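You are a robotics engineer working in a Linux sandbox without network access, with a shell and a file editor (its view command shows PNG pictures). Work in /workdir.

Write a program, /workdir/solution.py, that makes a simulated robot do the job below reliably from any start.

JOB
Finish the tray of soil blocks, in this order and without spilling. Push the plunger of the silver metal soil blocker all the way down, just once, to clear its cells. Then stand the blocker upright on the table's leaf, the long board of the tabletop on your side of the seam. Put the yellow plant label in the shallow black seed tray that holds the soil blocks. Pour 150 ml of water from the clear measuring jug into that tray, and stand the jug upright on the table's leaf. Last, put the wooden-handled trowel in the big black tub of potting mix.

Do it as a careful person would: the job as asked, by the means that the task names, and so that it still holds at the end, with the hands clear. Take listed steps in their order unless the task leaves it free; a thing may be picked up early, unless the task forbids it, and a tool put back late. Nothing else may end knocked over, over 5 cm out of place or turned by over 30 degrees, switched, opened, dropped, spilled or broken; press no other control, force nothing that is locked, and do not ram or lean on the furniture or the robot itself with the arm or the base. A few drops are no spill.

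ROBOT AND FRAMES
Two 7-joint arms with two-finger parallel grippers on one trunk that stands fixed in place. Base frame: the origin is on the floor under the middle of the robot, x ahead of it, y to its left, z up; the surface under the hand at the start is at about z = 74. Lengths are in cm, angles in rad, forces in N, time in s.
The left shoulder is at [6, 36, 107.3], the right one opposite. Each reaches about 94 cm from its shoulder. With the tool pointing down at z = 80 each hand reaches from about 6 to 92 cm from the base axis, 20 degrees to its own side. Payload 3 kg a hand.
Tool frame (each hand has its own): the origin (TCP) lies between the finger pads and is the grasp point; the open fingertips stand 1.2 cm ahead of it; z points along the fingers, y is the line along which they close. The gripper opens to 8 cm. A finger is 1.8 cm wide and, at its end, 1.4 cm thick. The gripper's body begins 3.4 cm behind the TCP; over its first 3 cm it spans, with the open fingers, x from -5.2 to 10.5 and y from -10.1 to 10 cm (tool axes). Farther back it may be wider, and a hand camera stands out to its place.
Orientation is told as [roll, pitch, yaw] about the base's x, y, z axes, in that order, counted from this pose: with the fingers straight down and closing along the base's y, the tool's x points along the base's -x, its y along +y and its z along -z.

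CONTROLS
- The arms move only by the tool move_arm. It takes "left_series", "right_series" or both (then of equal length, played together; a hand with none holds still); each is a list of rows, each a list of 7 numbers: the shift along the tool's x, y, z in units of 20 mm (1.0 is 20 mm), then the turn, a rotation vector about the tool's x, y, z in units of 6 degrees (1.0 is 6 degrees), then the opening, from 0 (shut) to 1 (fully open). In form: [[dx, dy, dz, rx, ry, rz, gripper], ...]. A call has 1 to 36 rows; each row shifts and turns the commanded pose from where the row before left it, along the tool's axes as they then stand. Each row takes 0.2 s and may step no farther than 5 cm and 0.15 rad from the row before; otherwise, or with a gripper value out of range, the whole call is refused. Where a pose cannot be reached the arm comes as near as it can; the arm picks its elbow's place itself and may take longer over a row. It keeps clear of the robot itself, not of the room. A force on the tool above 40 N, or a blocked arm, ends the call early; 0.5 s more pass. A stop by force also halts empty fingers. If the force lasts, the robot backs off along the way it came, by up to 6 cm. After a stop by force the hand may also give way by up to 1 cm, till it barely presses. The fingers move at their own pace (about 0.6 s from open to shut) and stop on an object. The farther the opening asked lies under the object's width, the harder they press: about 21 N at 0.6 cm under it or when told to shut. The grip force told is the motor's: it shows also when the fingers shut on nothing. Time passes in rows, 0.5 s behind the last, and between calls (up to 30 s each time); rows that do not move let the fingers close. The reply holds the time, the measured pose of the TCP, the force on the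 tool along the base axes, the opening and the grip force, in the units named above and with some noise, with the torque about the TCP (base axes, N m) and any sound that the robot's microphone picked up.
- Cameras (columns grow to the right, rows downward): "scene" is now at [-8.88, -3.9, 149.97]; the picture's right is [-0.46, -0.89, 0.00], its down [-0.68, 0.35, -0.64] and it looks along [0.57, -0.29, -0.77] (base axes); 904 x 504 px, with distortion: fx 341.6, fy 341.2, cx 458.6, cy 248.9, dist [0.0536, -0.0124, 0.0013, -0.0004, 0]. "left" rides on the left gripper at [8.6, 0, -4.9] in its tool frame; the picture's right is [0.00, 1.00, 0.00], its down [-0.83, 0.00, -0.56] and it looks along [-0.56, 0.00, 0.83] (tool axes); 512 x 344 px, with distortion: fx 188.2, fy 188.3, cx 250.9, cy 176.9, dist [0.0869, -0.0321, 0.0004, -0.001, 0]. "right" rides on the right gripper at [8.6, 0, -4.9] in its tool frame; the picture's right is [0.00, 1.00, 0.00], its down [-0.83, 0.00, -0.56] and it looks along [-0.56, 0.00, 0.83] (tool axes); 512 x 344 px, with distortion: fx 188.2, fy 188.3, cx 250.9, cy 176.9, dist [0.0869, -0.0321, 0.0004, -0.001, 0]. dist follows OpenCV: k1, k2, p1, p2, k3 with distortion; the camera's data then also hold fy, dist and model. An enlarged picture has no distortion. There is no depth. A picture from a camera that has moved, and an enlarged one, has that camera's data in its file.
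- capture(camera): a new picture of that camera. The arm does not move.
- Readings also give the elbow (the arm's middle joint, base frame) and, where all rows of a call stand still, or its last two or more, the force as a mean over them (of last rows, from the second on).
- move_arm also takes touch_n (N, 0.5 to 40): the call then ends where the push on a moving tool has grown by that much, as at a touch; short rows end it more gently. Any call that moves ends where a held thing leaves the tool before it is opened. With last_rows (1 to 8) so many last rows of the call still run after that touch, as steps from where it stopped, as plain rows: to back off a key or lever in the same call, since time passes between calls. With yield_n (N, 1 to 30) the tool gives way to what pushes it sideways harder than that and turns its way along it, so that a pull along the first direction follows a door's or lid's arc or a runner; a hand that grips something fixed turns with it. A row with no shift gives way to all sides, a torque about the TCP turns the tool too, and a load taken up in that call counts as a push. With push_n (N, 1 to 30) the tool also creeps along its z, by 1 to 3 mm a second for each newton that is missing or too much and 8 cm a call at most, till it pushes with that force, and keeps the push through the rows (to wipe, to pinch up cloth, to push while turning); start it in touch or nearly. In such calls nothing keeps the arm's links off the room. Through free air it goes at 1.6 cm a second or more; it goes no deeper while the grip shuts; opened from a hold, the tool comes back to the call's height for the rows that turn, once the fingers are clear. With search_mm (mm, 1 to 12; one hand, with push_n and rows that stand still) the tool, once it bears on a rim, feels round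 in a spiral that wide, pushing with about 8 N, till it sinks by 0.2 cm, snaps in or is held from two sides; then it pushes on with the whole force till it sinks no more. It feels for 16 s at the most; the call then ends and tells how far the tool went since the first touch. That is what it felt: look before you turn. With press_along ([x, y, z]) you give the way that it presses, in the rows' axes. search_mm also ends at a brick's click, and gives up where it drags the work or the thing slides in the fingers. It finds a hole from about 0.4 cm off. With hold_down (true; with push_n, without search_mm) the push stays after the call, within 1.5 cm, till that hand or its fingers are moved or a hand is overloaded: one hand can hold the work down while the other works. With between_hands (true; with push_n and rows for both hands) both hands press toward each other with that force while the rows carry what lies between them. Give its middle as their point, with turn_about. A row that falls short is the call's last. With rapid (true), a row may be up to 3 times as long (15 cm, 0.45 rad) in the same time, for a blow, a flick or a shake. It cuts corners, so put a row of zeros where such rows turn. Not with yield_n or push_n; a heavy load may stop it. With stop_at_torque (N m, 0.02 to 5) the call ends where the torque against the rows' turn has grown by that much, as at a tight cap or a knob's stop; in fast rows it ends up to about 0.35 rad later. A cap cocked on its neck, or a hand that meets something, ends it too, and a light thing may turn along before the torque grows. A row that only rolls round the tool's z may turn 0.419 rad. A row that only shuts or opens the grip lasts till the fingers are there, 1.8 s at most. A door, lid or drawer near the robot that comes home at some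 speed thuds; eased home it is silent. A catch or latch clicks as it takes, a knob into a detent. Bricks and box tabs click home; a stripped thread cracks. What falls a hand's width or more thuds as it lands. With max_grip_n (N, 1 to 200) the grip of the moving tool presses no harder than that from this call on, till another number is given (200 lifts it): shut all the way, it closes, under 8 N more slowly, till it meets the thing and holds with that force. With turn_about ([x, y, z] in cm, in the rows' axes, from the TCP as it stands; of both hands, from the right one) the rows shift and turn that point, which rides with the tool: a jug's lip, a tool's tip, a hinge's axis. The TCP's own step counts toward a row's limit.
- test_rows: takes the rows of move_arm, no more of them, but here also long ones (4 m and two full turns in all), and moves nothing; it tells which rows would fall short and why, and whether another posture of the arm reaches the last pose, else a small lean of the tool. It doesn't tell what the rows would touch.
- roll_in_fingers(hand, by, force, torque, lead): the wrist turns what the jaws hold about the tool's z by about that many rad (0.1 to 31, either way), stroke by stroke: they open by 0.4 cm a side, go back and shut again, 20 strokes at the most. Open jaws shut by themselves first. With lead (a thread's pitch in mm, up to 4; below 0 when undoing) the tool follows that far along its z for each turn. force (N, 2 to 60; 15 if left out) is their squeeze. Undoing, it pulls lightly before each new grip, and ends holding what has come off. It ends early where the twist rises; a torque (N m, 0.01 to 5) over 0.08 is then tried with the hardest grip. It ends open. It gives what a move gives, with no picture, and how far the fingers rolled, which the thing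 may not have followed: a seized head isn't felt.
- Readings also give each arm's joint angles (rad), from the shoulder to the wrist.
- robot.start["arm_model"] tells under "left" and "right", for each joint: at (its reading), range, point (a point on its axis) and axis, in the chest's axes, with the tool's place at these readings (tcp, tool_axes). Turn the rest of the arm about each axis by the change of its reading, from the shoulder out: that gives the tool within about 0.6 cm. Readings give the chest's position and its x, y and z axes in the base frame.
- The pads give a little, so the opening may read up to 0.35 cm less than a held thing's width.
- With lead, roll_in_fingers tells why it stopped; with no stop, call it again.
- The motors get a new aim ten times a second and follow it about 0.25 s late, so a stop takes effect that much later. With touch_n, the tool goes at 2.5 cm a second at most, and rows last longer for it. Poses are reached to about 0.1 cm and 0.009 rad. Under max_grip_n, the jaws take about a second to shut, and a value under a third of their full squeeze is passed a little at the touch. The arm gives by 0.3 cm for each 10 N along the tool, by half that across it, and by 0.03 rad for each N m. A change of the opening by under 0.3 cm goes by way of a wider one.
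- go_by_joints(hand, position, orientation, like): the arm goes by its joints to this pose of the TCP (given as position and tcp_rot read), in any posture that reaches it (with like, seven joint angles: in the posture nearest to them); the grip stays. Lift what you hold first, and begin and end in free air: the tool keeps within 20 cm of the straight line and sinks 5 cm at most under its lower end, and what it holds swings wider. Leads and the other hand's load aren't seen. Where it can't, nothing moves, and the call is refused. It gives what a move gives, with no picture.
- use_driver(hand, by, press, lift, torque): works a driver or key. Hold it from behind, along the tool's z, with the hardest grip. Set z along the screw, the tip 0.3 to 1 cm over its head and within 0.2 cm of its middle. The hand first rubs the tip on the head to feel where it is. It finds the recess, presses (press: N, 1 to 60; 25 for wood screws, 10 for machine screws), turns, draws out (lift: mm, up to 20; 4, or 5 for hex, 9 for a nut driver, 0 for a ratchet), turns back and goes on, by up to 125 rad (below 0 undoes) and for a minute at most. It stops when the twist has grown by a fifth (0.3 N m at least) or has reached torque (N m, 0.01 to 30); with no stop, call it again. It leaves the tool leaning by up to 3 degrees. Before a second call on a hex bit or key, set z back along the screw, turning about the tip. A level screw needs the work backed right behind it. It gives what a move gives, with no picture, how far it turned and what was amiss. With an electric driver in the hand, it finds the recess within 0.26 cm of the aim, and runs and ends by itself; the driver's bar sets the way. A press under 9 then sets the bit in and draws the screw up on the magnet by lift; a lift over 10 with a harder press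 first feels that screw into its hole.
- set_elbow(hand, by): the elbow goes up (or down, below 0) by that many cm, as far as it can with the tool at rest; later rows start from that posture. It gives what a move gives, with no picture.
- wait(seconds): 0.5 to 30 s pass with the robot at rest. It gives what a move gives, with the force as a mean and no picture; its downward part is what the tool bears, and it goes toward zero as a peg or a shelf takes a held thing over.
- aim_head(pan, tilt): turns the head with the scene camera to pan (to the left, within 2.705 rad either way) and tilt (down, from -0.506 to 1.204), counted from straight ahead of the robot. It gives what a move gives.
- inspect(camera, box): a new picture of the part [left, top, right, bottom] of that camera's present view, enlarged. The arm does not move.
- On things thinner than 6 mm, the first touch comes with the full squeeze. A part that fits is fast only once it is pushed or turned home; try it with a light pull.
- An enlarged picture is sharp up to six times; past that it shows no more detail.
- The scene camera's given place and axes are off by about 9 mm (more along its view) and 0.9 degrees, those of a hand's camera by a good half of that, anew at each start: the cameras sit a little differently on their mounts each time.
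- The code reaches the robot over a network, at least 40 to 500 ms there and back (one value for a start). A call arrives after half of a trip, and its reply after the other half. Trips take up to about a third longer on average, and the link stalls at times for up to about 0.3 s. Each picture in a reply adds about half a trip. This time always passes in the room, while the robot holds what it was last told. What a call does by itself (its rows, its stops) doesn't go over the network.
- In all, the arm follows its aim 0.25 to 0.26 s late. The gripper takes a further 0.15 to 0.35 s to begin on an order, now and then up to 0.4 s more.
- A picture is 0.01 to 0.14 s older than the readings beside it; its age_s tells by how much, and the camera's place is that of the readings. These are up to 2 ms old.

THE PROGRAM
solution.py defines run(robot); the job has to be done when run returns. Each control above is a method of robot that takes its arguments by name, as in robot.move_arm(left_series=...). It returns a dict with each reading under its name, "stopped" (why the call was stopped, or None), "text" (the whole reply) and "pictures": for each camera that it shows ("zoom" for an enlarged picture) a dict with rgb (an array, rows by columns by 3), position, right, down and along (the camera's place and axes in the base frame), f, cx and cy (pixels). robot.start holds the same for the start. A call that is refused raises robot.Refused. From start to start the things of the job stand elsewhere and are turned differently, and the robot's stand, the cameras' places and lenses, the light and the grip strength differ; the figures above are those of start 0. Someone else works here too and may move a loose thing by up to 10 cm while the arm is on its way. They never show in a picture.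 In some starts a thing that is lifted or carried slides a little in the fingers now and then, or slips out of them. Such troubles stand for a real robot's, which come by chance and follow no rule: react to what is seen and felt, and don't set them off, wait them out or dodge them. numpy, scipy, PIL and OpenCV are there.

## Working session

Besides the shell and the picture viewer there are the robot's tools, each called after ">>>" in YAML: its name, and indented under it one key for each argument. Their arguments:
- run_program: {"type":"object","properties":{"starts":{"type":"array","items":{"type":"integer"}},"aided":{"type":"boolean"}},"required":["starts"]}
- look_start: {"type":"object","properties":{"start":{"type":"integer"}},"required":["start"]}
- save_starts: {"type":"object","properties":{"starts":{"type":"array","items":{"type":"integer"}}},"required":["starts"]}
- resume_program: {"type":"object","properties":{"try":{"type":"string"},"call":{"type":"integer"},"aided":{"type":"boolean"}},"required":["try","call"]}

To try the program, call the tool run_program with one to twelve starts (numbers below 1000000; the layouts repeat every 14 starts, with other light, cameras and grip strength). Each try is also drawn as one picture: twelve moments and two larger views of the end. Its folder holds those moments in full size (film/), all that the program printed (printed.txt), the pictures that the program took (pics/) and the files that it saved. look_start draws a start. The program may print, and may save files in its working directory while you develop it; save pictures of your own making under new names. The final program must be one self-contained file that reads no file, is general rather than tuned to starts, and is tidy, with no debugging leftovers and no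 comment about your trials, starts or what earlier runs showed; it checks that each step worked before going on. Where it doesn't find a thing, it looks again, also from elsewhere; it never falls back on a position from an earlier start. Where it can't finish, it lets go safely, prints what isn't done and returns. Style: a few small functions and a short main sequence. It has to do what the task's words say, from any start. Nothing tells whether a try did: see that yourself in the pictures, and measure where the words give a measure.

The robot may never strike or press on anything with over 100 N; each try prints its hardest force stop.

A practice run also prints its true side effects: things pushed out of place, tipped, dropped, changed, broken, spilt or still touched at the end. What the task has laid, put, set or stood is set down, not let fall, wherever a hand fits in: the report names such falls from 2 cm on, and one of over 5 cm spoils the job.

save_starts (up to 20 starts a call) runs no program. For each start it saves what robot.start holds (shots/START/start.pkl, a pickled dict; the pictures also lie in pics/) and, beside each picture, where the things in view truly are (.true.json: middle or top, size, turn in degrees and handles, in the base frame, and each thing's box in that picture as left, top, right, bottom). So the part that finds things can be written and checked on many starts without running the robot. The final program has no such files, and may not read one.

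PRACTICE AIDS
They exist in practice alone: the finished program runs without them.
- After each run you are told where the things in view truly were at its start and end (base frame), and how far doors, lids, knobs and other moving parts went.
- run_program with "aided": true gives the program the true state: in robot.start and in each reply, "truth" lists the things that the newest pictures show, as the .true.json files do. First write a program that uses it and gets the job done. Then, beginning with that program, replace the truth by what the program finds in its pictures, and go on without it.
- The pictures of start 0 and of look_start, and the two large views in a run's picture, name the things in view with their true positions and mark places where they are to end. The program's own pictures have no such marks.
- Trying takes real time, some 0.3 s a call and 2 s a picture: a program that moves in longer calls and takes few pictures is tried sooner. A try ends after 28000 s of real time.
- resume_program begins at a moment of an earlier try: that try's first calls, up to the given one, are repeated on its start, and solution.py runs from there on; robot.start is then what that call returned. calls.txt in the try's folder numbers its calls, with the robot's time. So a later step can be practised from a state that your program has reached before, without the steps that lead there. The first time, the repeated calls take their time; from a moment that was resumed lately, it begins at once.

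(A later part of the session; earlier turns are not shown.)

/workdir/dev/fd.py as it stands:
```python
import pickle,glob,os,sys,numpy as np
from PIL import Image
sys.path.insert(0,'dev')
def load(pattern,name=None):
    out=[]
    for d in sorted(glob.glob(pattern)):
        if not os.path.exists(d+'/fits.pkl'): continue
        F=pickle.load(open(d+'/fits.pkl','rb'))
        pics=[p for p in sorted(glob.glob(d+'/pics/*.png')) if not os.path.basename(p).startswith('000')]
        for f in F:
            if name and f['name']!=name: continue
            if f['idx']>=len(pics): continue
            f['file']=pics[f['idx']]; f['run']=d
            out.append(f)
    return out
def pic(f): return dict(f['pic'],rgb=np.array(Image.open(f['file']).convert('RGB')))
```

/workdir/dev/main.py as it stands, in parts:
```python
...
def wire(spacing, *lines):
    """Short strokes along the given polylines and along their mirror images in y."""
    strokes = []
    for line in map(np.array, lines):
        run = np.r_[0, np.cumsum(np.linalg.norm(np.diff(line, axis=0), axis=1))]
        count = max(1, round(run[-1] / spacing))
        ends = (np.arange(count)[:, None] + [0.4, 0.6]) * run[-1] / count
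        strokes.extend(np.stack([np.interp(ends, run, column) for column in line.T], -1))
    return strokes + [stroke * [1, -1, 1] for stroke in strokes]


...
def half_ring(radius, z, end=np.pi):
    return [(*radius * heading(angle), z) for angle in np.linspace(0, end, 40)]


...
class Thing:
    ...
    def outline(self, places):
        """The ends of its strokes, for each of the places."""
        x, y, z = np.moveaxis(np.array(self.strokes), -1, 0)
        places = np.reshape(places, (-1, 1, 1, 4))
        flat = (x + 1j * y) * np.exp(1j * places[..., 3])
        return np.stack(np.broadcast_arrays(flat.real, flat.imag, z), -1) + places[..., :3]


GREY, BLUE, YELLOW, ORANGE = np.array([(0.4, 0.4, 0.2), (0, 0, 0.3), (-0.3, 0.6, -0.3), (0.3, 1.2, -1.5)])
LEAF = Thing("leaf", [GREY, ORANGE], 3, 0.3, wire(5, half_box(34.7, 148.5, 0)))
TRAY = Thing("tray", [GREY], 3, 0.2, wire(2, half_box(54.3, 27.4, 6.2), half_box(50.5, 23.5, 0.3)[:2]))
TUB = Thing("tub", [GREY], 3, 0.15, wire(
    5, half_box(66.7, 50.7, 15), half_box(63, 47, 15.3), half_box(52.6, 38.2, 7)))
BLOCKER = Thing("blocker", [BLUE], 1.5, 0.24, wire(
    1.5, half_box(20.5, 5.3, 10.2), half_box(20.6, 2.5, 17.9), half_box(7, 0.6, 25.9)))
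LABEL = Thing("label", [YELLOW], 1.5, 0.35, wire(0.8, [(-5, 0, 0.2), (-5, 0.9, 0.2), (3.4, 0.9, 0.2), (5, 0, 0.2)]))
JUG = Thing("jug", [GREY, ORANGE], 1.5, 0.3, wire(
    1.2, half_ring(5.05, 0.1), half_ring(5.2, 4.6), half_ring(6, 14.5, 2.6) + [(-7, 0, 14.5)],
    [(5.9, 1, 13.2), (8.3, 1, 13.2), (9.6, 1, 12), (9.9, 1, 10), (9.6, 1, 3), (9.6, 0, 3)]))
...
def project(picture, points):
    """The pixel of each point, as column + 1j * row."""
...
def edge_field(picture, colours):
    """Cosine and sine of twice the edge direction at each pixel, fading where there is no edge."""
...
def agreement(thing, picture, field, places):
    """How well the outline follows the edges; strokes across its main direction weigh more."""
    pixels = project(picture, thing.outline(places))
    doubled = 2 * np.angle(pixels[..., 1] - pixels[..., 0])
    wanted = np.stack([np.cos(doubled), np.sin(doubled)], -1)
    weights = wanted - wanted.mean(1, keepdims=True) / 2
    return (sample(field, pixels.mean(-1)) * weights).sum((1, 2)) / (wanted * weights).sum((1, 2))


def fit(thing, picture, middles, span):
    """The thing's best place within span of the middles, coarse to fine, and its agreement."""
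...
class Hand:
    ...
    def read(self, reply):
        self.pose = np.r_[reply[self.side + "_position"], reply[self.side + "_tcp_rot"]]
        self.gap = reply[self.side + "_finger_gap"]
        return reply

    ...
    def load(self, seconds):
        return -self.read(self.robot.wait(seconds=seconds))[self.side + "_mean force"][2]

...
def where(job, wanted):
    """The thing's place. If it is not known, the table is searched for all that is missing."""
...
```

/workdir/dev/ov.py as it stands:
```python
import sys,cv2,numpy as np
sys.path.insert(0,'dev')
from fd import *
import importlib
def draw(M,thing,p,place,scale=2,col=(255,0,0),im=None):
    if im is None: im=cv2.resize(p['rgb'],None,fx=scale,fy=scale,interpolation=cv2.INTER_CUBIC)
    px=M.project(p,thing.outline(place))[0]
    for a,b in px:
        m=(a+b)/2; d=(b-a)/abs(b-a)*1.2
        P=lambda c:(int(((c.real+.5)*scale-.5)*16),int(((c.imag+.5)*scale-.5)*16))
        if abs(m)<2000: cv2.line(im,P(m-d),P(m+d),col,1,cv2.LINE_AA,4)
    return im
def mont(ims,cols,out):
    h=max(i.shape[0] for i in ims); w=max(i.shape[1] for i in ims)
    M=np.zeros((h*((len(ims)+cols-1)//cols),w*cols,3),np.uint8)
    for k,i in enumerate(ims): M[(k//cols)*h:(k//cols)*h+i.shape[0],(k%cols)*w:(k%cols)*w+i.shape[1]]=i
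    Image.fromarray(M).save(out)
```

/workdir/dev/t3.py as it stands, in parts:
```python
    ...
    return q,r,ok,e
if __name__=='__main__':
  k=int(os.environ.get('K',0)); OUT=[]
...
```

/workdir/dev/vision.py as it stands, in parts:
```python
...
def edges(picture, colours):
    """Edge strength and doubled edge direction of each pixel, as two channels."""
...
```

View /tmp/m.png

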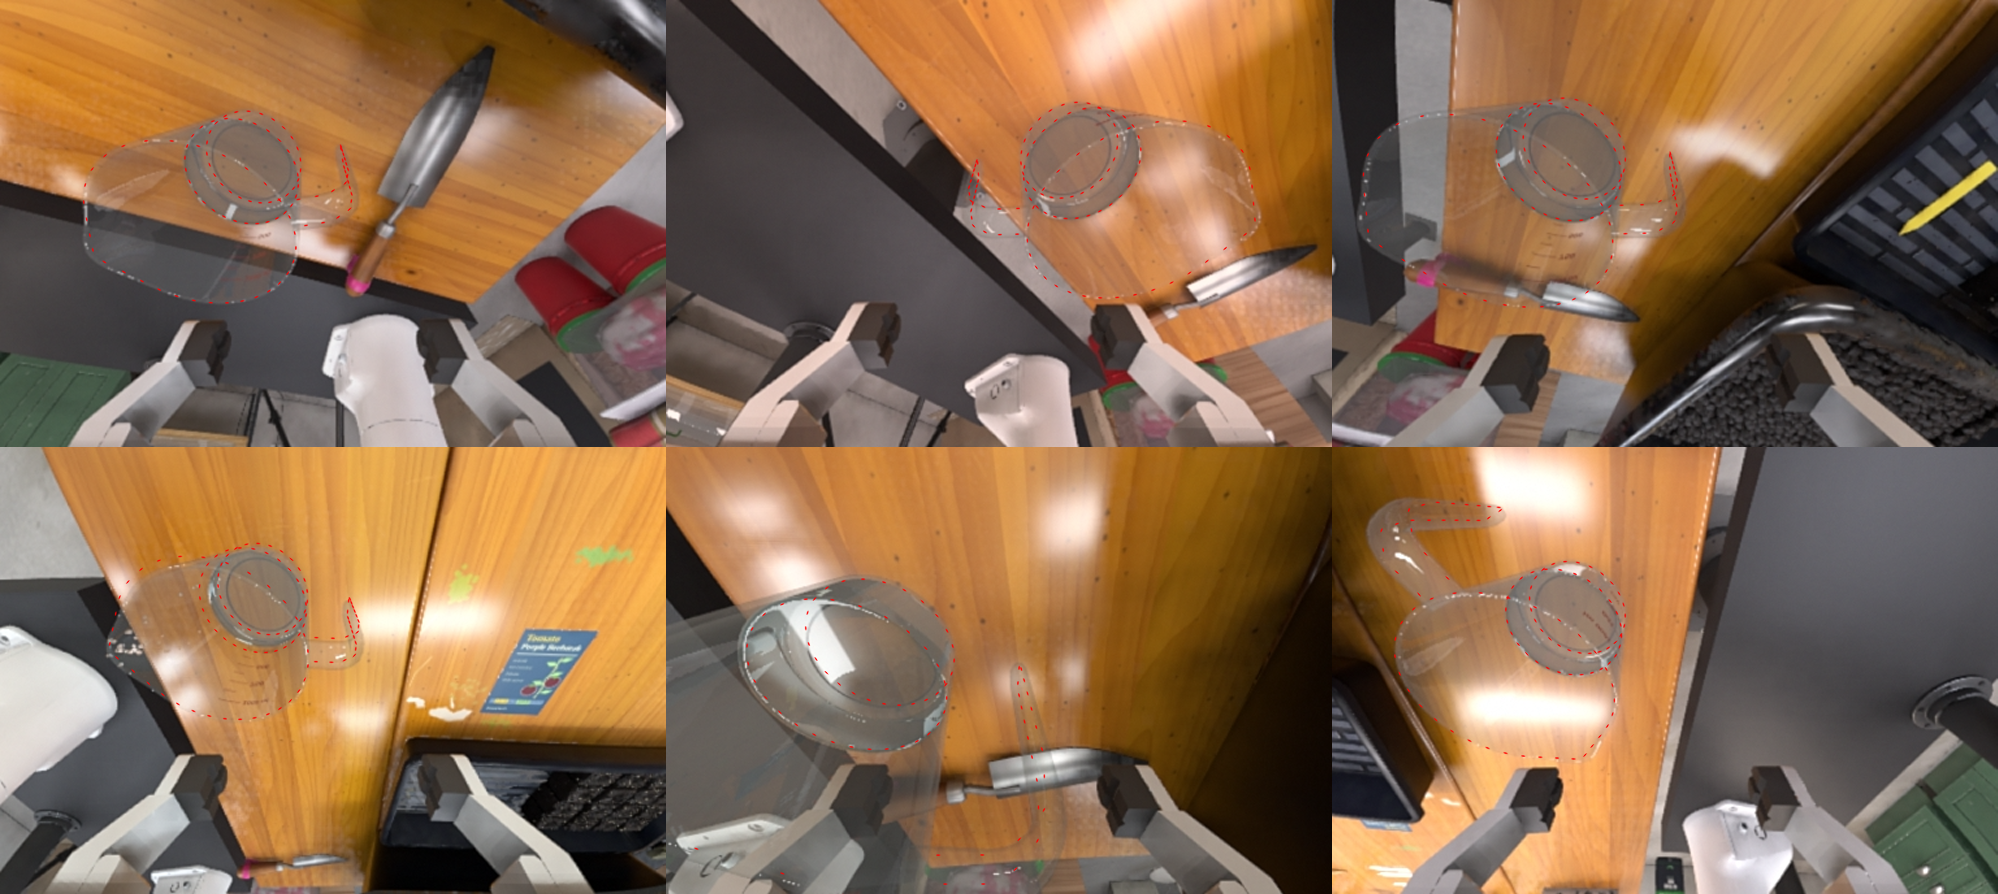

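```bash
cd /workdir; cp dev/main.py dev/main_v1.py; python3 - <<'E'
s=open('dev/main.py').read()
s=s.replace('''    """Short strokes along the given polylines and along their mirror images in y."""
    strokes = []
    for line in map(np.array, lines):
        run = np.r_[0, np.cumsum(np.linalg.norm(np.diff(line, axis=0), axis=1))]
''','''    """Short strokes along the given polylines and along their mirror images in y.

    A corner is (x, y, z) on an edge, or (x, y, z, radius) on the axis of a round part.
    """
    strokes = []
    for corners in lines:
        line = np.array([(*corner, 0)[:4] for corner in corners])
        run = np.r_[0, np.cumsum(np.linalg.norm(np.diff(line[:, :3], axis=0), axis=1))]
''')
s=s.replace("[stroke * [1, -1, 1] for stroke in strokes]","[stroke * [1, -1, 1, -1] for stroke in strokes]")
s=s.replace('''        x, y, z = np.moveaxis(np.array(self.strokes), -1, 0)
''','''        x, y, z, _ = np.moveaxis(np.array(self.strokes), -1, 0)
''')
s=s.replace('''        return np.stack(np.broadcast_arrays(flat.real, flat.imag, z), -1) + places[..., :3]
''','''        return np.stack(np.broadcast_arrays(flat.real, flat.imag, z), -1) + places[..., :3]

    def contour(self, places, eye):
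        """The outline as seen from a point: the strokes of round parts move out to their edges."""
        ends, radii = self.outline(places), np.array(self.strokes)[:, :1, 3:]
        rounded = radii.ravel() != 0
        across = np.cross(ends[:, rounded, :1] - eye, ends[:, rounded, 1:] - eye)
        ends[:, rounded] += radii[rounded] * across / np.linalg.norm(across, axis=-1, keepdims=True)
        return ends
''')
s=s.replace("pixels = project(picture, thing.outline(places))","pixels = project(picture, thing.contour(places, picture[\"position\"]))")
open('dev/main.py','w').write(s)
s=open('dev/ov.py').read().replace("thing.outline(place)","thing.contour(place,p['position'])"); open('dev/ov.py','w').write(s)
E
cat > dev/j1.py <<'E'
import sys; sys.path.insert(0,'dev')
from ov import *
import main as M
from scipy.optimize import minimize
np.set_printoptions(precision=2,suppress=True,linewidth=200)
F=[f for f in load('runs/01[67]_*','jug') if f['who'][0] in 'sc' and 'put' not in f['who'] and np.hypot(*f['err'][:2])<.6]
F=[f for i,f in enumerate(F) if not(f['run'][-3:]=='117' and i%3)]
print(len(F))
P=[pic(f) for f in F]
def rid(p,b):
    fl=M.edge_field(p,M.JUG.colours); return np.float32(cv2.GaussianBlur(fl,(0,0),b)-cv2.GaussianBlur(fl,(0,0),max(8,4*b))/2)
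def handle(v): return M.Thing('h',None,1,1,M.wire(.4,[(v[2*i],0,v[2*i+1],v[-1]) for i in range(6)]))
v=np.array([6.2,13.2,7.7,13.2,9,12.6,9.7,11.3,9.9,9.5,9.6,3.5,.9])
G=np.array([(x,y,0,0) for x in np.arange(-.3,.31,.1) for y in np.arange(-.3,.31,.1)])
free=[1,3,5,6,8,10,12]
for b in (2,1):
    R=[rid(p,b) for p in P]
    def sc(u):
        w=v.copy(); w[free]=u; T=handle(w)
        return -np.mean([M.agreement(T,p,r,f['true']+G).max() for f,p,r in zip(F,P,R)])
    o=minimize(sc,v[free],method='Nelder-Mead',options=dict(initial_simplex=np.vstack([v[free],v[free]+.25*np.eye(7)]),maxfev=250)); v[free]=o.x; print(b,o.fun,v)
ims=[draw(M,handle(v),P[i],F[i]['true'],1.3) for i in range(0,len(F),len(F)//6)][:6]
mont(ims,3,'/tmp/m.png')
E
python3 dev/j1.py
```

```text
82
2 -0.31310921907424927 [ 6.2  13.34  7.7  13.4   9.   12.89  9.63 11.3   9.61  9.5   9.37  3.5   0.65]
1 -0.4101916551589966 [ 6.2  13.33  7.7  13.39  9.   12.88  9.64 11.3   9.6   9.5   9.36  3.5   0.63]
```

View /tmp/m.png

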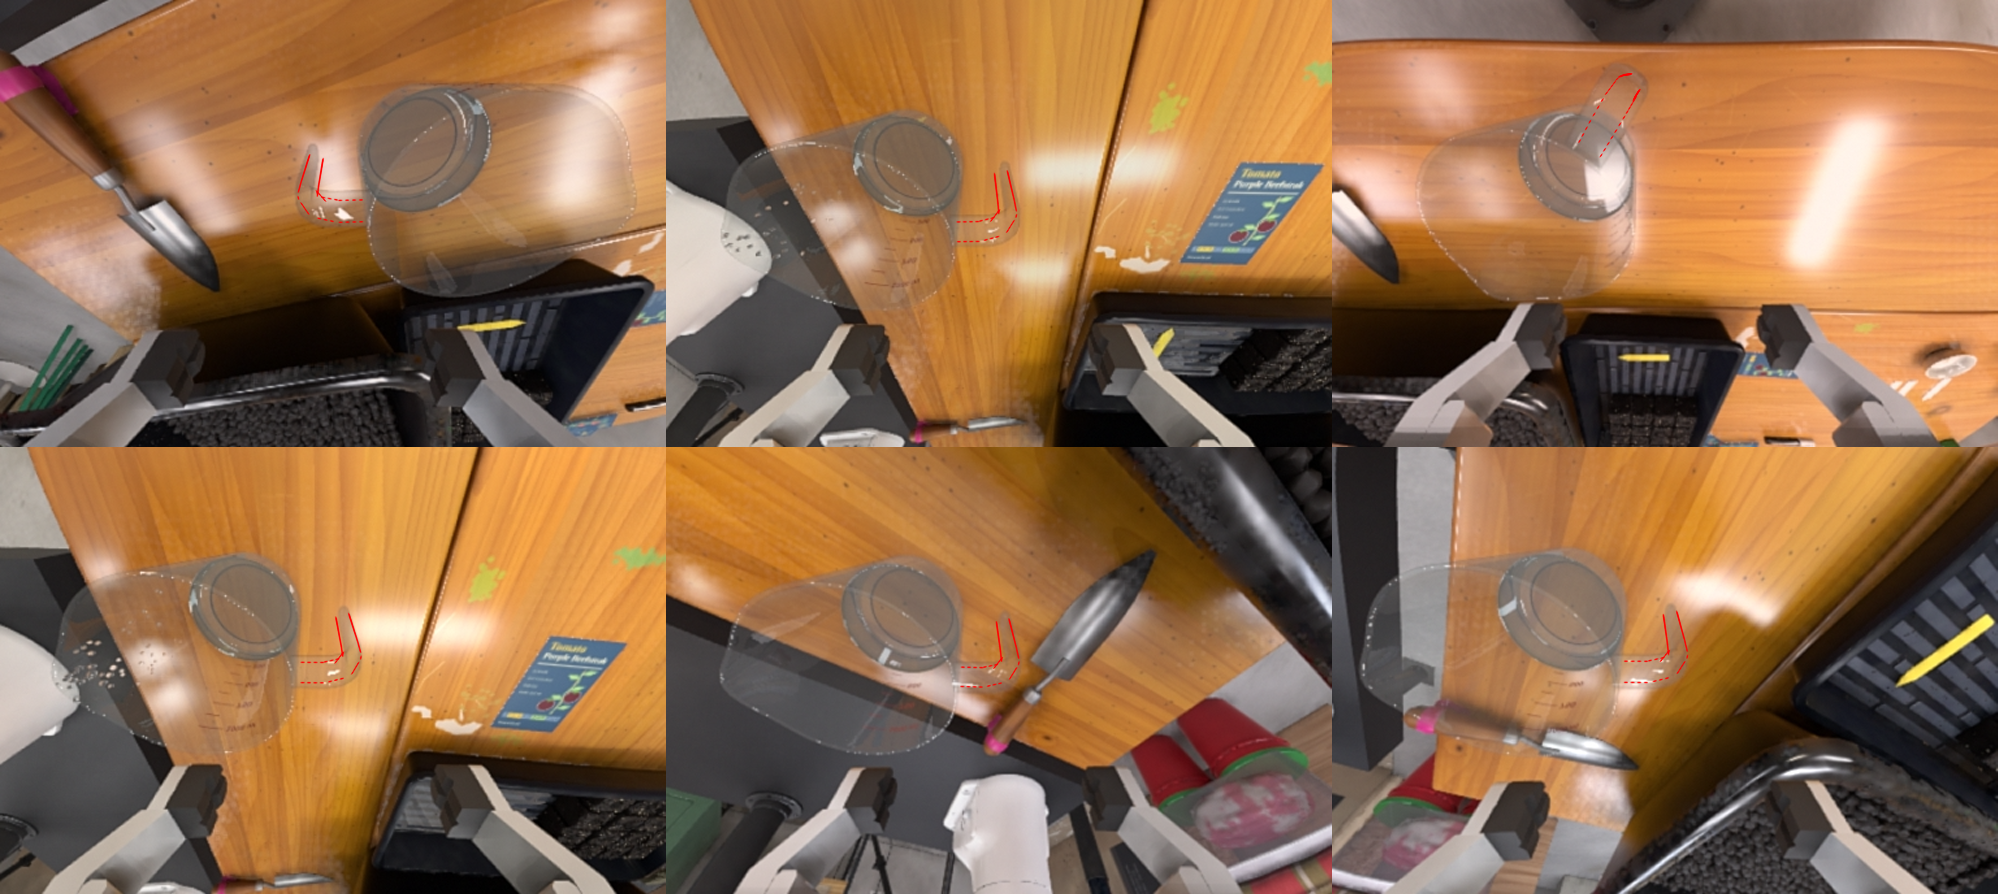

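```bash
cd /workdir; python3 - <<'E'
s=open('dev/j1.py').read()
s=s.replace("def handle(v): return M.Thing('h',None,1,1,M.wire(.4,[(v[2*i],0,v[2*i+1],v[-1]) for i in range(6)]))",
"def handle(v): return M.Thing('h',None,1,1,M.wire(.4,[(v[2*i],0,v[2*i+1],v[12+min(i//2,2)]) for i in range(6)]))")
s=s.replace("v=np.array([6.2,13.2,7.7,13.2,9,12.6,9.7,11.3,9.9,9.5,9.6,3.5,.9])","v=np.array([6.2,13.3,7.7,13.4,9,12.9,9.65,11.3,9.6,9.5,9.36,3.,.9,.8,.63])")
s=s.replace("free=[1,3,5,6,8,10,12]","free=[1,3,5,6,8,10,12,13,14]").replace("np.eye(7)","np.eye(9)").replace("for b in (2,1)","for b in (1.3,)").replace("maxfev=250","maxfev=400").replace(".25*np",".12*np")
s=s.replace("ims=[draw","""for r0 in (5,5.2,5.4,5.6):
    print(r0,[round(np.mean([M.agreement(M.Thing('w',None,1,1,M.wire(.4,[(0,0,1,r0),(0,0,11,r1)])),p,r,f['true']+G).max() for f,p,r in zip(F,P,R)]),2) for r1 in (5.8,6,6.2,6.4,6.6,6.8,7,7.2,7.4)])
ims=[draw""")
open('dev/j1.py','w').write(s)
E
python3 dev/j1.py
```

```text
82
1.3 -0.40856966376304626 [ 6.2  13.2   7.7  13.46  9.   12.94  9.63 11.3   9.67  9.5   9.38  3.    1.    0.79  0.61]
5 [np.float32(0.21), np.float32(0.24), np.float32(0.28), np.float32(0.31), np.float32(0.34), np.float32(0.37), np.float32(0.38), np.float32(0.37), np.float32(0.36)]
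5.2 [np.float32(0.25), np.float32(0.29), np.float32(0.33), np.float32(0.36), np.float32(0.4), np.float32(0.43), np.float32(0.44), np.float32(0.43), np.float32(0.41)]
5.4 [np.float32(0.29), np.float32(0.33), np.float32(0.38), np.float32(0.43), np.float32(0.47), np.float32(0.5), np.float32(0.5), np.float32(0.48), np.float32(0.45)]
5.6 [np.float32(0.34), np.float32(0.39), np.float32(0.44), np.float32(0.48), np.float32(0.52), np.float32(0.54), np.float32(0.54), np.float32(0.52), np.float32(0.48)]
```

```bash
cd /workdir; python3 - <<'E'
s=open('dev/main.py').read()
old=s[s.index("        ends, radii = self.outline(places)"):s.index("GREY, BLUE, YELLOW")]
new='''        ends, radii = self.outline(places), np.array(self.strokes)[:, :1, 3:]
        rounded = radii.ravel() != 0
        along = np.diff(ends[:, rounded], axis=2)
        across = np.cross(ends[:, rounded] - eye, along / np.linalg.norm(along, axis=-1, keepdims=True))
        distance = np.linalg.norm(across, axis=-1, keepdims=True)
        ends[:, rounded] += across * np.tan(np.arcsin(np.clip(radii[rounded] / distance, -0.9, 0.9)))
        return ends


'''
s=s.replace(old,new); open('dev/main.py','w').write(s)
E
cat dev/data.py; cat > dev/j2.py <<'E'
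import sys,time; sys.path.insert(0,'dev')
from ov import *
import main as M
from main import *
np.set_printoptions(precision=2,suppress=True,linewidth=200)
F=load('runs/01[67]_*','jug')
F=[f for i,f in enumerate(F) if not(f['run'][-3:]=='117' and i%3 and f['who'][0]=='s')]
H=[(6.2,0,13.2,1),(7.7,0,13.45,1),(9,0,12.9,.8),(9.65,0,11.3,.8),(9.65,0,9.5,.6),(9.4,0,3,.6)]
rim=half_ring(6,14.5,2.6)+[(-7,0,14.5)]
if __name__=='__main__':
    def rid(p,b):
        fl=M.edge_field(p,M.JUG.colours); return np.float32(cv2.GaussianBlur(fl,(0,0),b)-cv2.GaussianBlur(fl,(0,0),max(8,4*b))/2)
    seen=set(); groups={}
    for f in F:
        if 'put' in f['who']: seen.add(f['run'])
        if np.hypot(*f['err'][:2])<(3 if f['who'][0]=='w' else .6) and 'put' not in f['who']:
            p=pic(f); groups.setdefault(f['who'][0]+str(f['run'] in seen)[0],[]).append((np.r_[f['place'][:2],74,f['true'][3]],{k:v for k,v in p.items() if k!='rgb'},rid(p,1)))
    def show(n,*lines):
        T=Thing('x',None,1,1,wire(.5,*lines)); print(n,' '.join('%s %.2f'%(g,np.mean([agreement(T,p,r,pl)[0] for pl,p,r in L])) for g,L in groups.items()))
    show('handle',H); show('rim',rim)
    for r in (4.6,4.8,4.9,5,5.1,5.2): show('base %.1f'%r,half_ring(r,.1))
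    for z in (0.3,.5,2.3,2.5,2.7,2.9,3.1,4.2,4.4,4.6,4.8): show('water %.1f'%z,half_ring(4.9+z*.065,z))
    for r0,r1 in ((4.9,5.8),(5,5.9),(5.1,5.9),(5.1,6),(5.2,6),(5.2,6.1)): show('wall %s %s'%(r0,r1),[(0,0,1,r0),(0,0,14,r1)])
E
python3 dev/j2.py
```

```text
import pickle,glob,json,os,numpy as np,cv2
from tools import load,sheet
NAMES={'leaf':'table leaf','tray':'seed tray','tub':'mixing tub','blocker':'soil blocker','label':'plant label','jug':'measuring jug','trowel':'garden trowel'}
def true(T,n):
    t=T.get(NAMES[n])
    if not t: return None
    c=np.array((t.get('centre') or t['top'])[:2]); y=np.radians(t['yaw'])
    if n=='jug': c=c-1.7*np.array([np.cos(y),np.sin(y)])
    if n=='leaf': c=c+[2.25,-2]
    if n=='trowel': y+=np.pi/2
    return np.r_[c,74,y]
def run(d):
    L=pickle.load(open(d+'/log.pkl','rb'))[1:]
    F=[f for f in sorted(glob.glob(d+'/pics/*.png')) if '/000_' not in f]
    good=None
    for l in L:
        lab=l[4].get('plant label')
        if lab and lab['centre'][1]<60: good=lab; break
    for f,l in zip(F,L):
        p=load(f); p.update(list(l[3].values())[0]); p['file']=f; p['cam']=l[2]['camera']; p['T']=l[4]; lab=l[4].get('plant label'); good=lab if lab and lab['centre'][1]<60 else good; p['T']['plant label']=good; p['kind']=l[1]; p['n']=l[0]
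        yield p
def err(n,s,t):
    per=2*np.pi if n in('jug','trowel') else np.pi
    return np.r_[s[:2]-t[:2],np.degrees((s[3]-t[3]+per/2)%per-per/2)]
def draw(V,p,th,s,k=1,col=(0,255,0),im=None):
    im=cv2.resize(p['rgb'],None,fx=k,fy=k,interpolation=cv2.INTER_CUBIC) if im is None else im
    for a,b in V.project(p,V.place(th.strokes,s[None]))[0]:
        a,b=[(z+.5+.5j)*k-.5-.5j for z in(a-.5*(b-a),b+.5*(b-a))]
        if abs(a)<1e4: cv2.line(im,(int(a.real*16),int(a.imag*16)),(int(b.real*16),int(b.imag*16)),col,1,cv2.LINE_AA,4)
    return im
from scipy.spatial.transform import Rotation
CAMR=np.array([[0,1,0],[-.829,0,-.559],[-.559,0,.829]])
def toolpic(p):
    return dict(p,position=np.array([8.6,0,-4.9]),right=CAMR[0],down=CAMR[1],along=CAMR[2])
def toolaxes(p): return np.array([p['right'],p['down'],p['along']]).T@CAMR
RUNS=sorted(glob.glob('runs/01[23]_start*'))
def fix(p,x):
    F=np.array([p['right'],p['down'],p['along']]).T@Rotation.from_rotvec(x[3:],degrees=True).as_matrix()
    return dict(p,position=p['position']+toolaxes(p)@x[:3],right=F[:,0],down=F[:,1],along=F[:,2])
handle wF 0.36 sF 0.36 cF 0.01 wT 0.12 sT 0.50 cT 0.04
rim wF 0.35 sF 0.32 cF 0.01 wT 0.29 sT 0.34 cT 0.00
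base 4.6 wF 0.47 sF 0.32 cF 0.11 wT 0.16 sT 0.39 cT 0.34
base 4.8 wF 0.53 sF 0.39 cF 0.19 wT 0.18 sT 0.42 cT 0.40
base 4.9 wF 0.55 sF 0.42 cF 0.25 wT 0.19 sT 0.43 cT 0.42
base 5.0 wF 0.56 sF 0.44 cF 0.31 wT 0.19 sT 0.42 cT 0.42
base 5.1 wF 0.56 sF 0.44 cF 0.35 wT 0.18 sT 0.41 cT 0.39
base 5.2 wF 0.55 sF 0.42 cF 0.36 wT 0.17 sT 0.39 cT 0.32
water 0.3 wF 0.56 sF 0.39 cF 0.25 wT 0.21 sT 0.40 cT 0.41
water 0.5 wF 0.57 sF 0.36 cF 0.22 wT 0.23 sT 0.39 cT 0.38
water 2.3 wF 0.42 sF 0.24 cF 0.16 wT 0.41 sT 0.43 cT 0.16
water 2.5 wF 0.41 sF 0.22 cF 0.12 wT 0.43 sT 0.49 cT 0.18
water 2.7 wF 0.42 sF 0.20 cF 0.10 wT 0.45 sT 0.55 cT 0.25
water 2.9 wF 0.44 sF 0.17 cF 0.08 wT 0.47 sT 0.59 cT 0.35
water 3.1 wF 0.47 sF 0.15 cF 0.07 wT 0.50 sT 0.61 cT 0.42
water 4.2 wF 0.62 sF 0.46 cF 0.24 wT 0.48 sT 0.32 cT 0.19
water 4.4 wF 0.63 sF 0.54 cF 0.35 wT 0.45 sT 0.29 cT 0.17
water 4.6 wF 0.63 sF 0.61 cF 0.45 wT 0.42 sT 0.26 cT 0.14
water 4.8 wF 0.63 sF 0.64 cF 0.43 wT 0.41 sT 0.23 cT 0.11
wall 4.9 5.8 wF 0.53 sF 0.17 cF 0.08 wT 0.71 sT 0.23 cT 0.31
wall 5 5.9 wF 0.60 sF 0.23 cF 0.13 wT 0.68 sT 0.28 cT 0.31
wall 5.1 5.9 wF 0.62 sF 0.27 cF 0.17 wT 0.65 sT 0.35 cT 0.31
wall 5.1 6 wF 0.64 sF 0.29 cF 0.18 wT 0.62 sT 0.39 cT 0.31
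wall 5.2 6 wF 0.65 sF 0.34 cF 0.20 wT 0.57 sT 0.44 cT 0.33
wall 5.2 6.1 wF 0.65 sF 0.36 cF 0.22 wT 0.52 sT 0.47 cT 0.30
```

```bash
cd /workdir; cat > dev/j3.py <<'E'
from j2 import *
from scipy.optimize import minimize
def rid(p,b):
    fl=M.edge_field(p,M.JUG.colours); return np.float32(cv2.GaussianBlur(fl,(0,0),b)-cv2.GaussianBlur(fl,(0,0),max(8,4*b))/2)
seen=set(); D=[]
for f in F:
    if 'put' in f['who']: seen.add(f['run'])
    if f['who'][0]=='s':
        p=pic(f); D.append([f['true'].copy(),{k:v for k,v in p.items() if k!='rgb'},rid(p,1.2),f['run'] in seen])
parts={'base':(lambda v:half_ring(v[0],.1),[5.05]),
 'full':(lambda v:half_ring(*v),[5.2,4.7]),'poured':(lambda v:half_ring(*v),[5.1,3.]),
 'rim':(lambda v:half_ring(v[0],v[1],2.4)+[(-v[2],v[3],v[1]),(-v[4],0,v[1])],[6,14.5,5.8,2.2,7]),
 'wall':(lambda v:[(0,0,1,v[0]),(0,0,11,v[1])],[5.3,6]),
 'handle':(lambda v:[(6.4,0,v[0],v[4]),(7.7,0,v[0]+.2,v[4]),(9,0,v[1],.8),(v[2],0,11.3,.8),(v[2],0,9.5,v[5]),(v[3],0,3,v[5])],[13.2,12.9,9.65,9.4,1,.6])}
V={k:np.array(v[1],float) for k,v in parts.items()}
G=np.array([(x,y,0,t) for x in np.arange(-.3,.31,.075) for y in np.arange(-.3,.31,.075) for t in(-.02,0,.02)])
for it in range(4):
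    for d in D:
        T=Thing('x',None,1,1,wire(1,*[parts[k][0](V[k]) for k in parts if k!=('full' if d[3] else 'poured')]))
        d[0]=(d[0]+G)[agreement(T,d[1],d[2],d[0]+G).argmax()]
    for k in parts:
        DD=[d for d in D if k!=('full' if d[3] else 'poured')]
        def sc(v):
            T=Thing('x',None,1,1,np.array(wire(.5,parts[k][0](v)))); return -np.mean([agreement(T,d[1],d[2],d[0])[0] for d in DD])
        o=minimize(sc,V[k],method='Nelder-Mead',options=dict(initial_simplex=np.vstack([V[k],V[k]+.15*np.eye(len(V[k]))]),maxfev=30*len(V[k]))); V[k]=o.x
        if it>1: print(it,k,'%.2f'%-o.fun,o.x)
E
python3 dev/j3.py
```

```text
2 base 0.44 [5.04]
2 full 0.64 [5.2 5. ]
2 poured 0.63 [5.11 3.03]
2 rim 0.41 [ 6.03 14.61  7.01  0.88  7.32]
2 wall 0.58 [5.48 6.04]
2 handle 0.47 [13.28 12.97  9.65  9.43  1.02  0.63]
3 base 0.44 [5.03]
3 full 0.64 [5.19 5.02]
3 poured 0.63 [5.11 3.03]
3 rim 0.41 [ 6.03 14.61  7.01  0.88  7.32]
3 wall 0.58 [5.48 6.04]
3 handle 0.47 [13.29 12.98  9.65  9.42  1.02  0.63]
```

```bash
cd /workdir; cat > dev/j4.py <<'E'
from j2 import *
H=[(6.4,0,13.3,1),(7.7,0,13.5,1),(9,0,13,.8),(9.65,0,11.3,.8),(9.65,0,9.5,.6),(9.4,0,3,.6)]
rim=half_ring(6,14.6,2.4)+[(-7,.9,14.6),(-7.3,0,14.6)]
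wall=[(0,0,1,5.4),(0,0,11,6)]
T={'a':Thing('jug',[GREY,ORANGE],1.5,.3,wire(1.5,half_ring(5,.1),half_ring(5.2,4.9),rim,wall)+wire(.8,H)),
   'b':Thing('jug',[GREY,ORANGE],1.5,.3,wire(2,half_ring(5,.1),half_ring(5.1,3.1),half_ring(5.2,4.9))+wire(1.2,rim,wall)+wire(.7,H))}[sys.argv[1]]
seen=set(); R={}
t0=time.time()
for f in F:
    if 'put' in f['who']: seen.add(f['run'])
    p=pic(f); m=np.reshape(f['middles'],(-1,4)).copy(); m[:,2]=74
    pl,s=fit(T,p,m,f['span']); e=pl-f['true']; e[3]=np.degrees((e[3]+np.pi)%(2*np.pi)-np.pi)
    off=f['true']+[0,-30 if f['true'][1]>30 else 30,0,0] if f['who'][0]!='c' else f['true']+[0,5,0,0]
    fs=fit(T,p,off,(12,12,0,np.pi) if f['who'][0]!='c' else f['span'])[1]
    R.setdefault(f['who'][0]+str(f['run'] in seen)[0],[]).append((s,np.hypot(*e[:2]),abs(e[3]),fs))
for k,v in R.items():
    v=np.array(v); print(sys.argv[1],k,len(v),'score',np.percentile(v[:,0],[0,50]),'xy',np.percentile(v[:,1],[50,100]),'yaw',np.sort(v[:,2])[-4:],'false',np.percentile(v[:,3],[50,90,100]))
print(time.time()-t0)
E
OMP_NUM_THREADS=1 python3 dev/j4.py a > /tmp/a & OMP_NUM_THREADS=1 python3 dev/j4.py b; wait; cat /tmp/a
```

```text
b wF 14 score [0.41 0.47] xy [1.22 2.81] yaw [ 2.43  3.09  3.54 95.67] false [0.18 0.19 0.21]
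b sF 47 score [0.35 0.46] xy [0.18 0.46] yaw [ 58.57  94.68  94.7  146.3 ] false [0.18 0.21 0.25]
b cF 11 score [0.23 0.31] xy [0.26 0.67] yaw [  3.54   5.96   6.82 147.41] false [0.14 0.17 0.18]
b sT 31 score [0.39 0.51] xy [0.19 0.49] yaw [2.05 2.23 2.31 2.35] false [0.18 0.21 0.23]
b wT 8 score [0.38 0.4 ] xy [1.72 2.16] yaw [152.8  152.82 152.82 153.44] false [0.19 0.21 0.22]
b cT 12 score [0.35 0.39] xy [0.17 0.36] yaw [2.12 2.52 2.52 2.92] false [0.16 0.18 0.19]
249.97797179222107
a wF 14 score [0.44 0.5 ] xy [1.2  2.84] yaw [  2.85  11.47  87.32 153.3 ] false [0.18 0.19 0.2 ]
a sF 47 score [0.41 0.52] xy [0.14 0.46] yaw [ 47.91  55.73  56.13 161.32] false [0.19 0.24 0.26]
a cF 11 score [0.26 0.36] xy [0.18 0.45] yaw [  3.54   5.96   6.82 147.41] false [0.13 0.19 0.19]
a sT 31 score [0.36 0.48] xy [0.22 0.48] yaw [2.05 2.31 2.69 3.62] false [0.19 0.23 0.26]
a wT 8 score [0.34 0.36] xy [1.67 2.11] yaw [ 37.99  38.21  38.41 148.13] false [0.18 0.21 0.23]
a cT 12 score [0.31 0.34] xy [0.19 0.32] yaw [2.12 2.52 2.52 2.92] false [0.15 0.18 0.19]
220.1696219444275
```

```bash
cd /workdir; cat > dev/j5.py <<'E'
from j2 import *
H=[(6.4,0,13.3,1),(7.7,0,13.5,1),(9,0,13,.8),(9.65,0,11.3,.8),(9.65,0,9.5,.6),(9.4,0,3,.6)]
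rim=half_ring(6,14.6,2.4)+[(-7,.9,14.6),(-7.3,0,14.6)]
wall=[(0,0,1,5.4),(0,0,11,6)]
T=Thing('jug',[GREY,ORANGE],1.5,.3,wire(1.5,half_ring(5,.1),half_ring(5.2,4.9),rim,wall)+wire(.8,H))
ims=[]
for f in F:
    if f['who'][0]=='c': continue
    p=pic(f); m=np.reshape(f['middles'],(-1,4)).copy(); m[:,2]=74
    pl,s=fit(T,p,m,f['span']); e=pl-f['true']; e[3]=np.degrees((e[3]+np.pi)%(2*np.pi)-np.pi)
    if abs(e[3])>6:
        p2,s2=fit(T,p,f['true'],(3,3,0,0))
        print(f['file'],e,'%.3f'%s,'true-start %.3f'%s2,p2-f['true'])
        if len(ims)<8 and 'scene' in f['file']:
            im=draw(M,T,p,pl,5); im=draw(M,T,p,p2,5,(0,0,255),im); c=project(p,pl[:3]+[0,0,7])*5; x,y=int(c.real),int(c.imag)
            ims.append(im[max(0,y-230):y+230,max(0,x-240):x+240])
mont(ims,4,'/tmp/m.png')
E
python3 dev/j5.py
```

```text
runs/016_start113/pics/009_scene.png [ 0.36 -1.03  0.   11.47] 0.440 true-start 0.406 [ 0.33 -1.03  0.   -0.  ]
runs/017_start116/pics/146_scene.png [  0.45   2.06   0.   -38.21] 0.360 true-start 0.335 [0.28 2.02 0.   0.  ]
runs/017_start116/pics/153_scene.png [  0.44   2.02   0.   -38.41] 0.355 true-start 0.334 [0.28 1.97 0.   0.  ]
runs/017_start116/pics/160_scene.png [  0.45   2.06   0.   -36.96] 0.351 true-start 0.331 [0.28 1.97 0.   0.  ]
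runs/017_start116/pics/167_scene.png [  0.44   2.02   0.   -37.99] 0.356 true-start 0.331 [0.33 1.97 0.   0.  ]
runs/017_start117/pics/009_scene.png [  -0.22   -0.54    0.   -153.3 ] 0.497 true-start 0.476 [-0.23 -0.52  0.   -0.  ]
runs/017_start117/pics/102_left.png [ -0.08   0.12   0.   -56.13] 0.416 true-start 0.373 [-0.05  0.14  0.   -0.  ]
runs/017_start117/pics/143_left.png [ -0.03   0.07   0.   -55.73] 0.426 true-start 0.402 [-0.05  0.09  0.   -0.  ]
runs/017_start119/pics/009_scene.png [ 0.61  1.03  0.   87.32] 0.482 true-start 0.451 [0.66 1.12 0.   0.  ]
runs/017_start121/pics/099_left.png [  0.18  -0.39   0.   161.32] 0.450 true-start 0.427 [ 0.09 -0.23  0.    0.  ]
runs/017_start125/pics/105_left.png [ 0.19  0.41  0.   47.91] 0.415 true-start 0.340 [0.42 0.28 0.   0.  ]
runs/017_start125/pics/210_scene.png [  0.86  -0.14   0.   148.13] 0.424 true-start 0.378 [ 0.98 -0.05  0.    0.  ]
```

View /tmp/m.png

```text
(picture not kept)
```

```bash
cd /workdir; python3 - <<'E'
s=open('dev/j4.py').read()
a=s.index("T={"); b=s.index("seen=set()")
s=s[:a]+'''HF=[(x,1.05,z) for x,y,z,r in H]
HR=[(x,0,z,.6) for x,y,z,r in H]
class Oval(Thing):
    def contour(self, places, eye):
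        ends, radii = self.outline(places), np.array(self.strokes)[:, :1, 3:]
        rounded = radii.ravel() != 0
        along = np.diff(ends[:, rounded], axis=2)
        across = np.cross(ends[:, rounded] - eye, along / np.linalg.norm(along, axis=-1, keepdims=True))
        distance = np.linalg.norm(across, axis=-1, keepdims=True)
        yaw=np.reshape(places,(-1,1,1,4))[...,3:]
        ny=(-across[...,:1]*np.sin(yaw)+across[...,1:2]*np.cos(yaw))/distance
        r=radii[rounded]*np.where(abs(radii[rounded])<2,np.sqrt(1+2.4*ny**2),1)
        ends[:, rounded] += across * np.tan(np.arcsin(np.clip(r / distance, -0.9, 0.9)))
        return ends
body=wire(1.5,half_ring(5,.1),half_ring(5.2,4.9),wall)+wire(1,rim)
T={'c':Thing('jug',[GREY,ORANGE],1.5,.3,body+wire(1,HR,HF)),
   'd':Oval('jug',[GREY,ORANGE],1.5,.3,body+wire(.8,HR))}[sys.argv[1]]
'''+s[b:]
s=s.replace("    fs=fit(T","    if abs(e[3])>6: print(sys.argv[1],f['file'],e,s)\n    fs=0 and fit(T")
open('dev/j4.py','w').write(s)
E
OMP_NUM_THREADS=1 python3 dev/j4.py c > /tmp/a & OMP_NUM_THREADS=1 python3 dev/j4.py d; wait; cat /tmp/a
```

```text
d runs/017_start117/pics/112_left.png [-0.03  0.07  0.   -6.59] 0.44850436
d runs/017_start117/pics/154_left.png [-0.03  0.07  0.   -6.17] 0.43427753
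d runs/017_start117/pics/174_left.png [-0.03  0.07  0.   -6.18] 0.44719237
d runs/017_start121/pics/099_left.png [  0.18  -0.34   0.   144.63] 0.44777608
d runs/017_start121/pics/103_left.png [  0.23  -0.34   0.   147.41] 0.26250383
d runs/017_start124/pics/082_left.png [ 0.08 -0.15  0.   -6.82] 0.34221417
d runs/017_start125/pics/210_scene.png [  0.95  -0.1    0.   146.88] 0.42132452
d wF 14 score [0.45 0.5 ] xy [1.2  2.81] yaw [0.89 0.98 1.18 1.34] false [0. 0. 0.]
d sF 47 score [0.43 0.5 ] xy [0.13 0.48] yaw [  6.17   6.18   6.59 144.63] false [0. 0. 0.]
d cF 11 score [0.26 0.37] xy [0.28 0.44] yaw [  3.54   5.96   6.82 147.41] false [0. 0. 0.]
d sT 31 score [0.4  0.46] xy [0.18 0.53] yaw [1.04 1.44 1.47 1.93] false [0. 0. 0.]
d wT 8 score [0.36 0.39] xy [1.68 2.05] yaw [  0.64   1.05   4.19 146.88] false [0. 0. 0.]
d cT 12 score [0.35 0.37] xy [0.2  0.36] yaw [2.12 2.52 2.52 2.92] false [0. 0. 0.]
186.67354202270508
c runs/016_start113/pics/009_scene.png [ 0.46 -1.08  0.   12.02] 0.38943288
c runs/017_start116/pics/146_scene.png [  0.49   2.07   0.   -38.43] 0.35693842
c runs/017_start116/pics/153_scene.png [  0.49   2.07   0.   -38.83] 0.3539183
c runs/017_start116/pics/160_scene.png [  0.49   2.02   0.   -32.17] 0.35293144
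c runs/017_start116/pics/167_scene.png [  0.44   2.02   0.   -31.31] 0.35671565
c runs/017_start117/pics/080_left.png [-0.4   0.03  0.   62.32] 0.39790177
c runs/017_start117/pics/091_left.png [ -0.12   0.07   0.   147.85] 0.3761952
c runs/017_start117/pics/102_left.png [ -0.08   0.12   0.   -46.95] 0.39084932
c runs/017_start117/pics/112_left.png [ -0.08   0.07   0.   149.96] 0.3852757
c runs/017_start117/pics/123_left.png [-0.4   0.03  0.   62.31] 0.41045105
c runs/017_start117/pics/133_left.png [ -0.12   0.03   0.   145.35] 0.3727235
c runs/017_start117/pics/143_left.png [ -0.08   0.07   0.   -55.46] 0.37629265
c runs/017_start117/pics/154_left.png [ -0.08   0.07   0.   149.96] 0.37462294
c runs/017_start117/pics/174_left.png [-0.03  0.07  0.   -6.18] 0.37420103
c runs/017_start119/pics/009_scene.png [ 0.57  1.08  0.   85.65] 0.45420167
c runs/017_start120/pics/009_scene.png [  1.54   2.43   0.   -14.76] 0.4412755
c runs/017_start121/pics/099_left.png [  0.18  -0.34   0.   144.63] 0.4347369
c runs/017_start121/pics/103_left.png [  0.27  -0.34   0.   147.41] 0.21404883
c runs/017_start121/pics/176_scene.png [  1.34   0.22   0.   -48.23] 0.33522785
c runs/017_start124/pics/082_left.png [ 0.27 -0.34  0.   -6.82] 0.26386747
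c runs/017_start125/pics/105_left.png [ 0.28  0.32  0.   48.32] 0.38718128
c runs/017_start125/pics/210_scene.png [  1.    -0.05   0.   148.97] 0.41489232
c wF 14 score [0.39 0.46] xy [1.19 2.88] yaw [ 2.01 12.02 14.76 85.65] false [0. 0. 0.]
c sF 47 score [0.34 0.43] xy [0.16 0.46] yaw [145.35 147.85 149.96 149.96] false [0. 0. 0.]
c cF 11 score [0.21 0.32] xy [0.22 0.44] yaw [  3.54   5.96   6.82 147.41] false [0. 0. 0.]
c sT 31 score [0.33 0.39] xy [0.23 0.77] yaw [2.51 2.76 2.94 3.98] false [0. 0. 0.]
c wT 8 score [0.34 0.36] xy [1.72 2.13] yaw [ 38.43  38.83  48.23 148.97] false [0. 0. 0.]
c cT 12 score [0.28 0.29] xy [0.22 0.36] yaw [2.12 2.52 2.52 2.92] false [0. 0. 0.]
193.40458464622498
```

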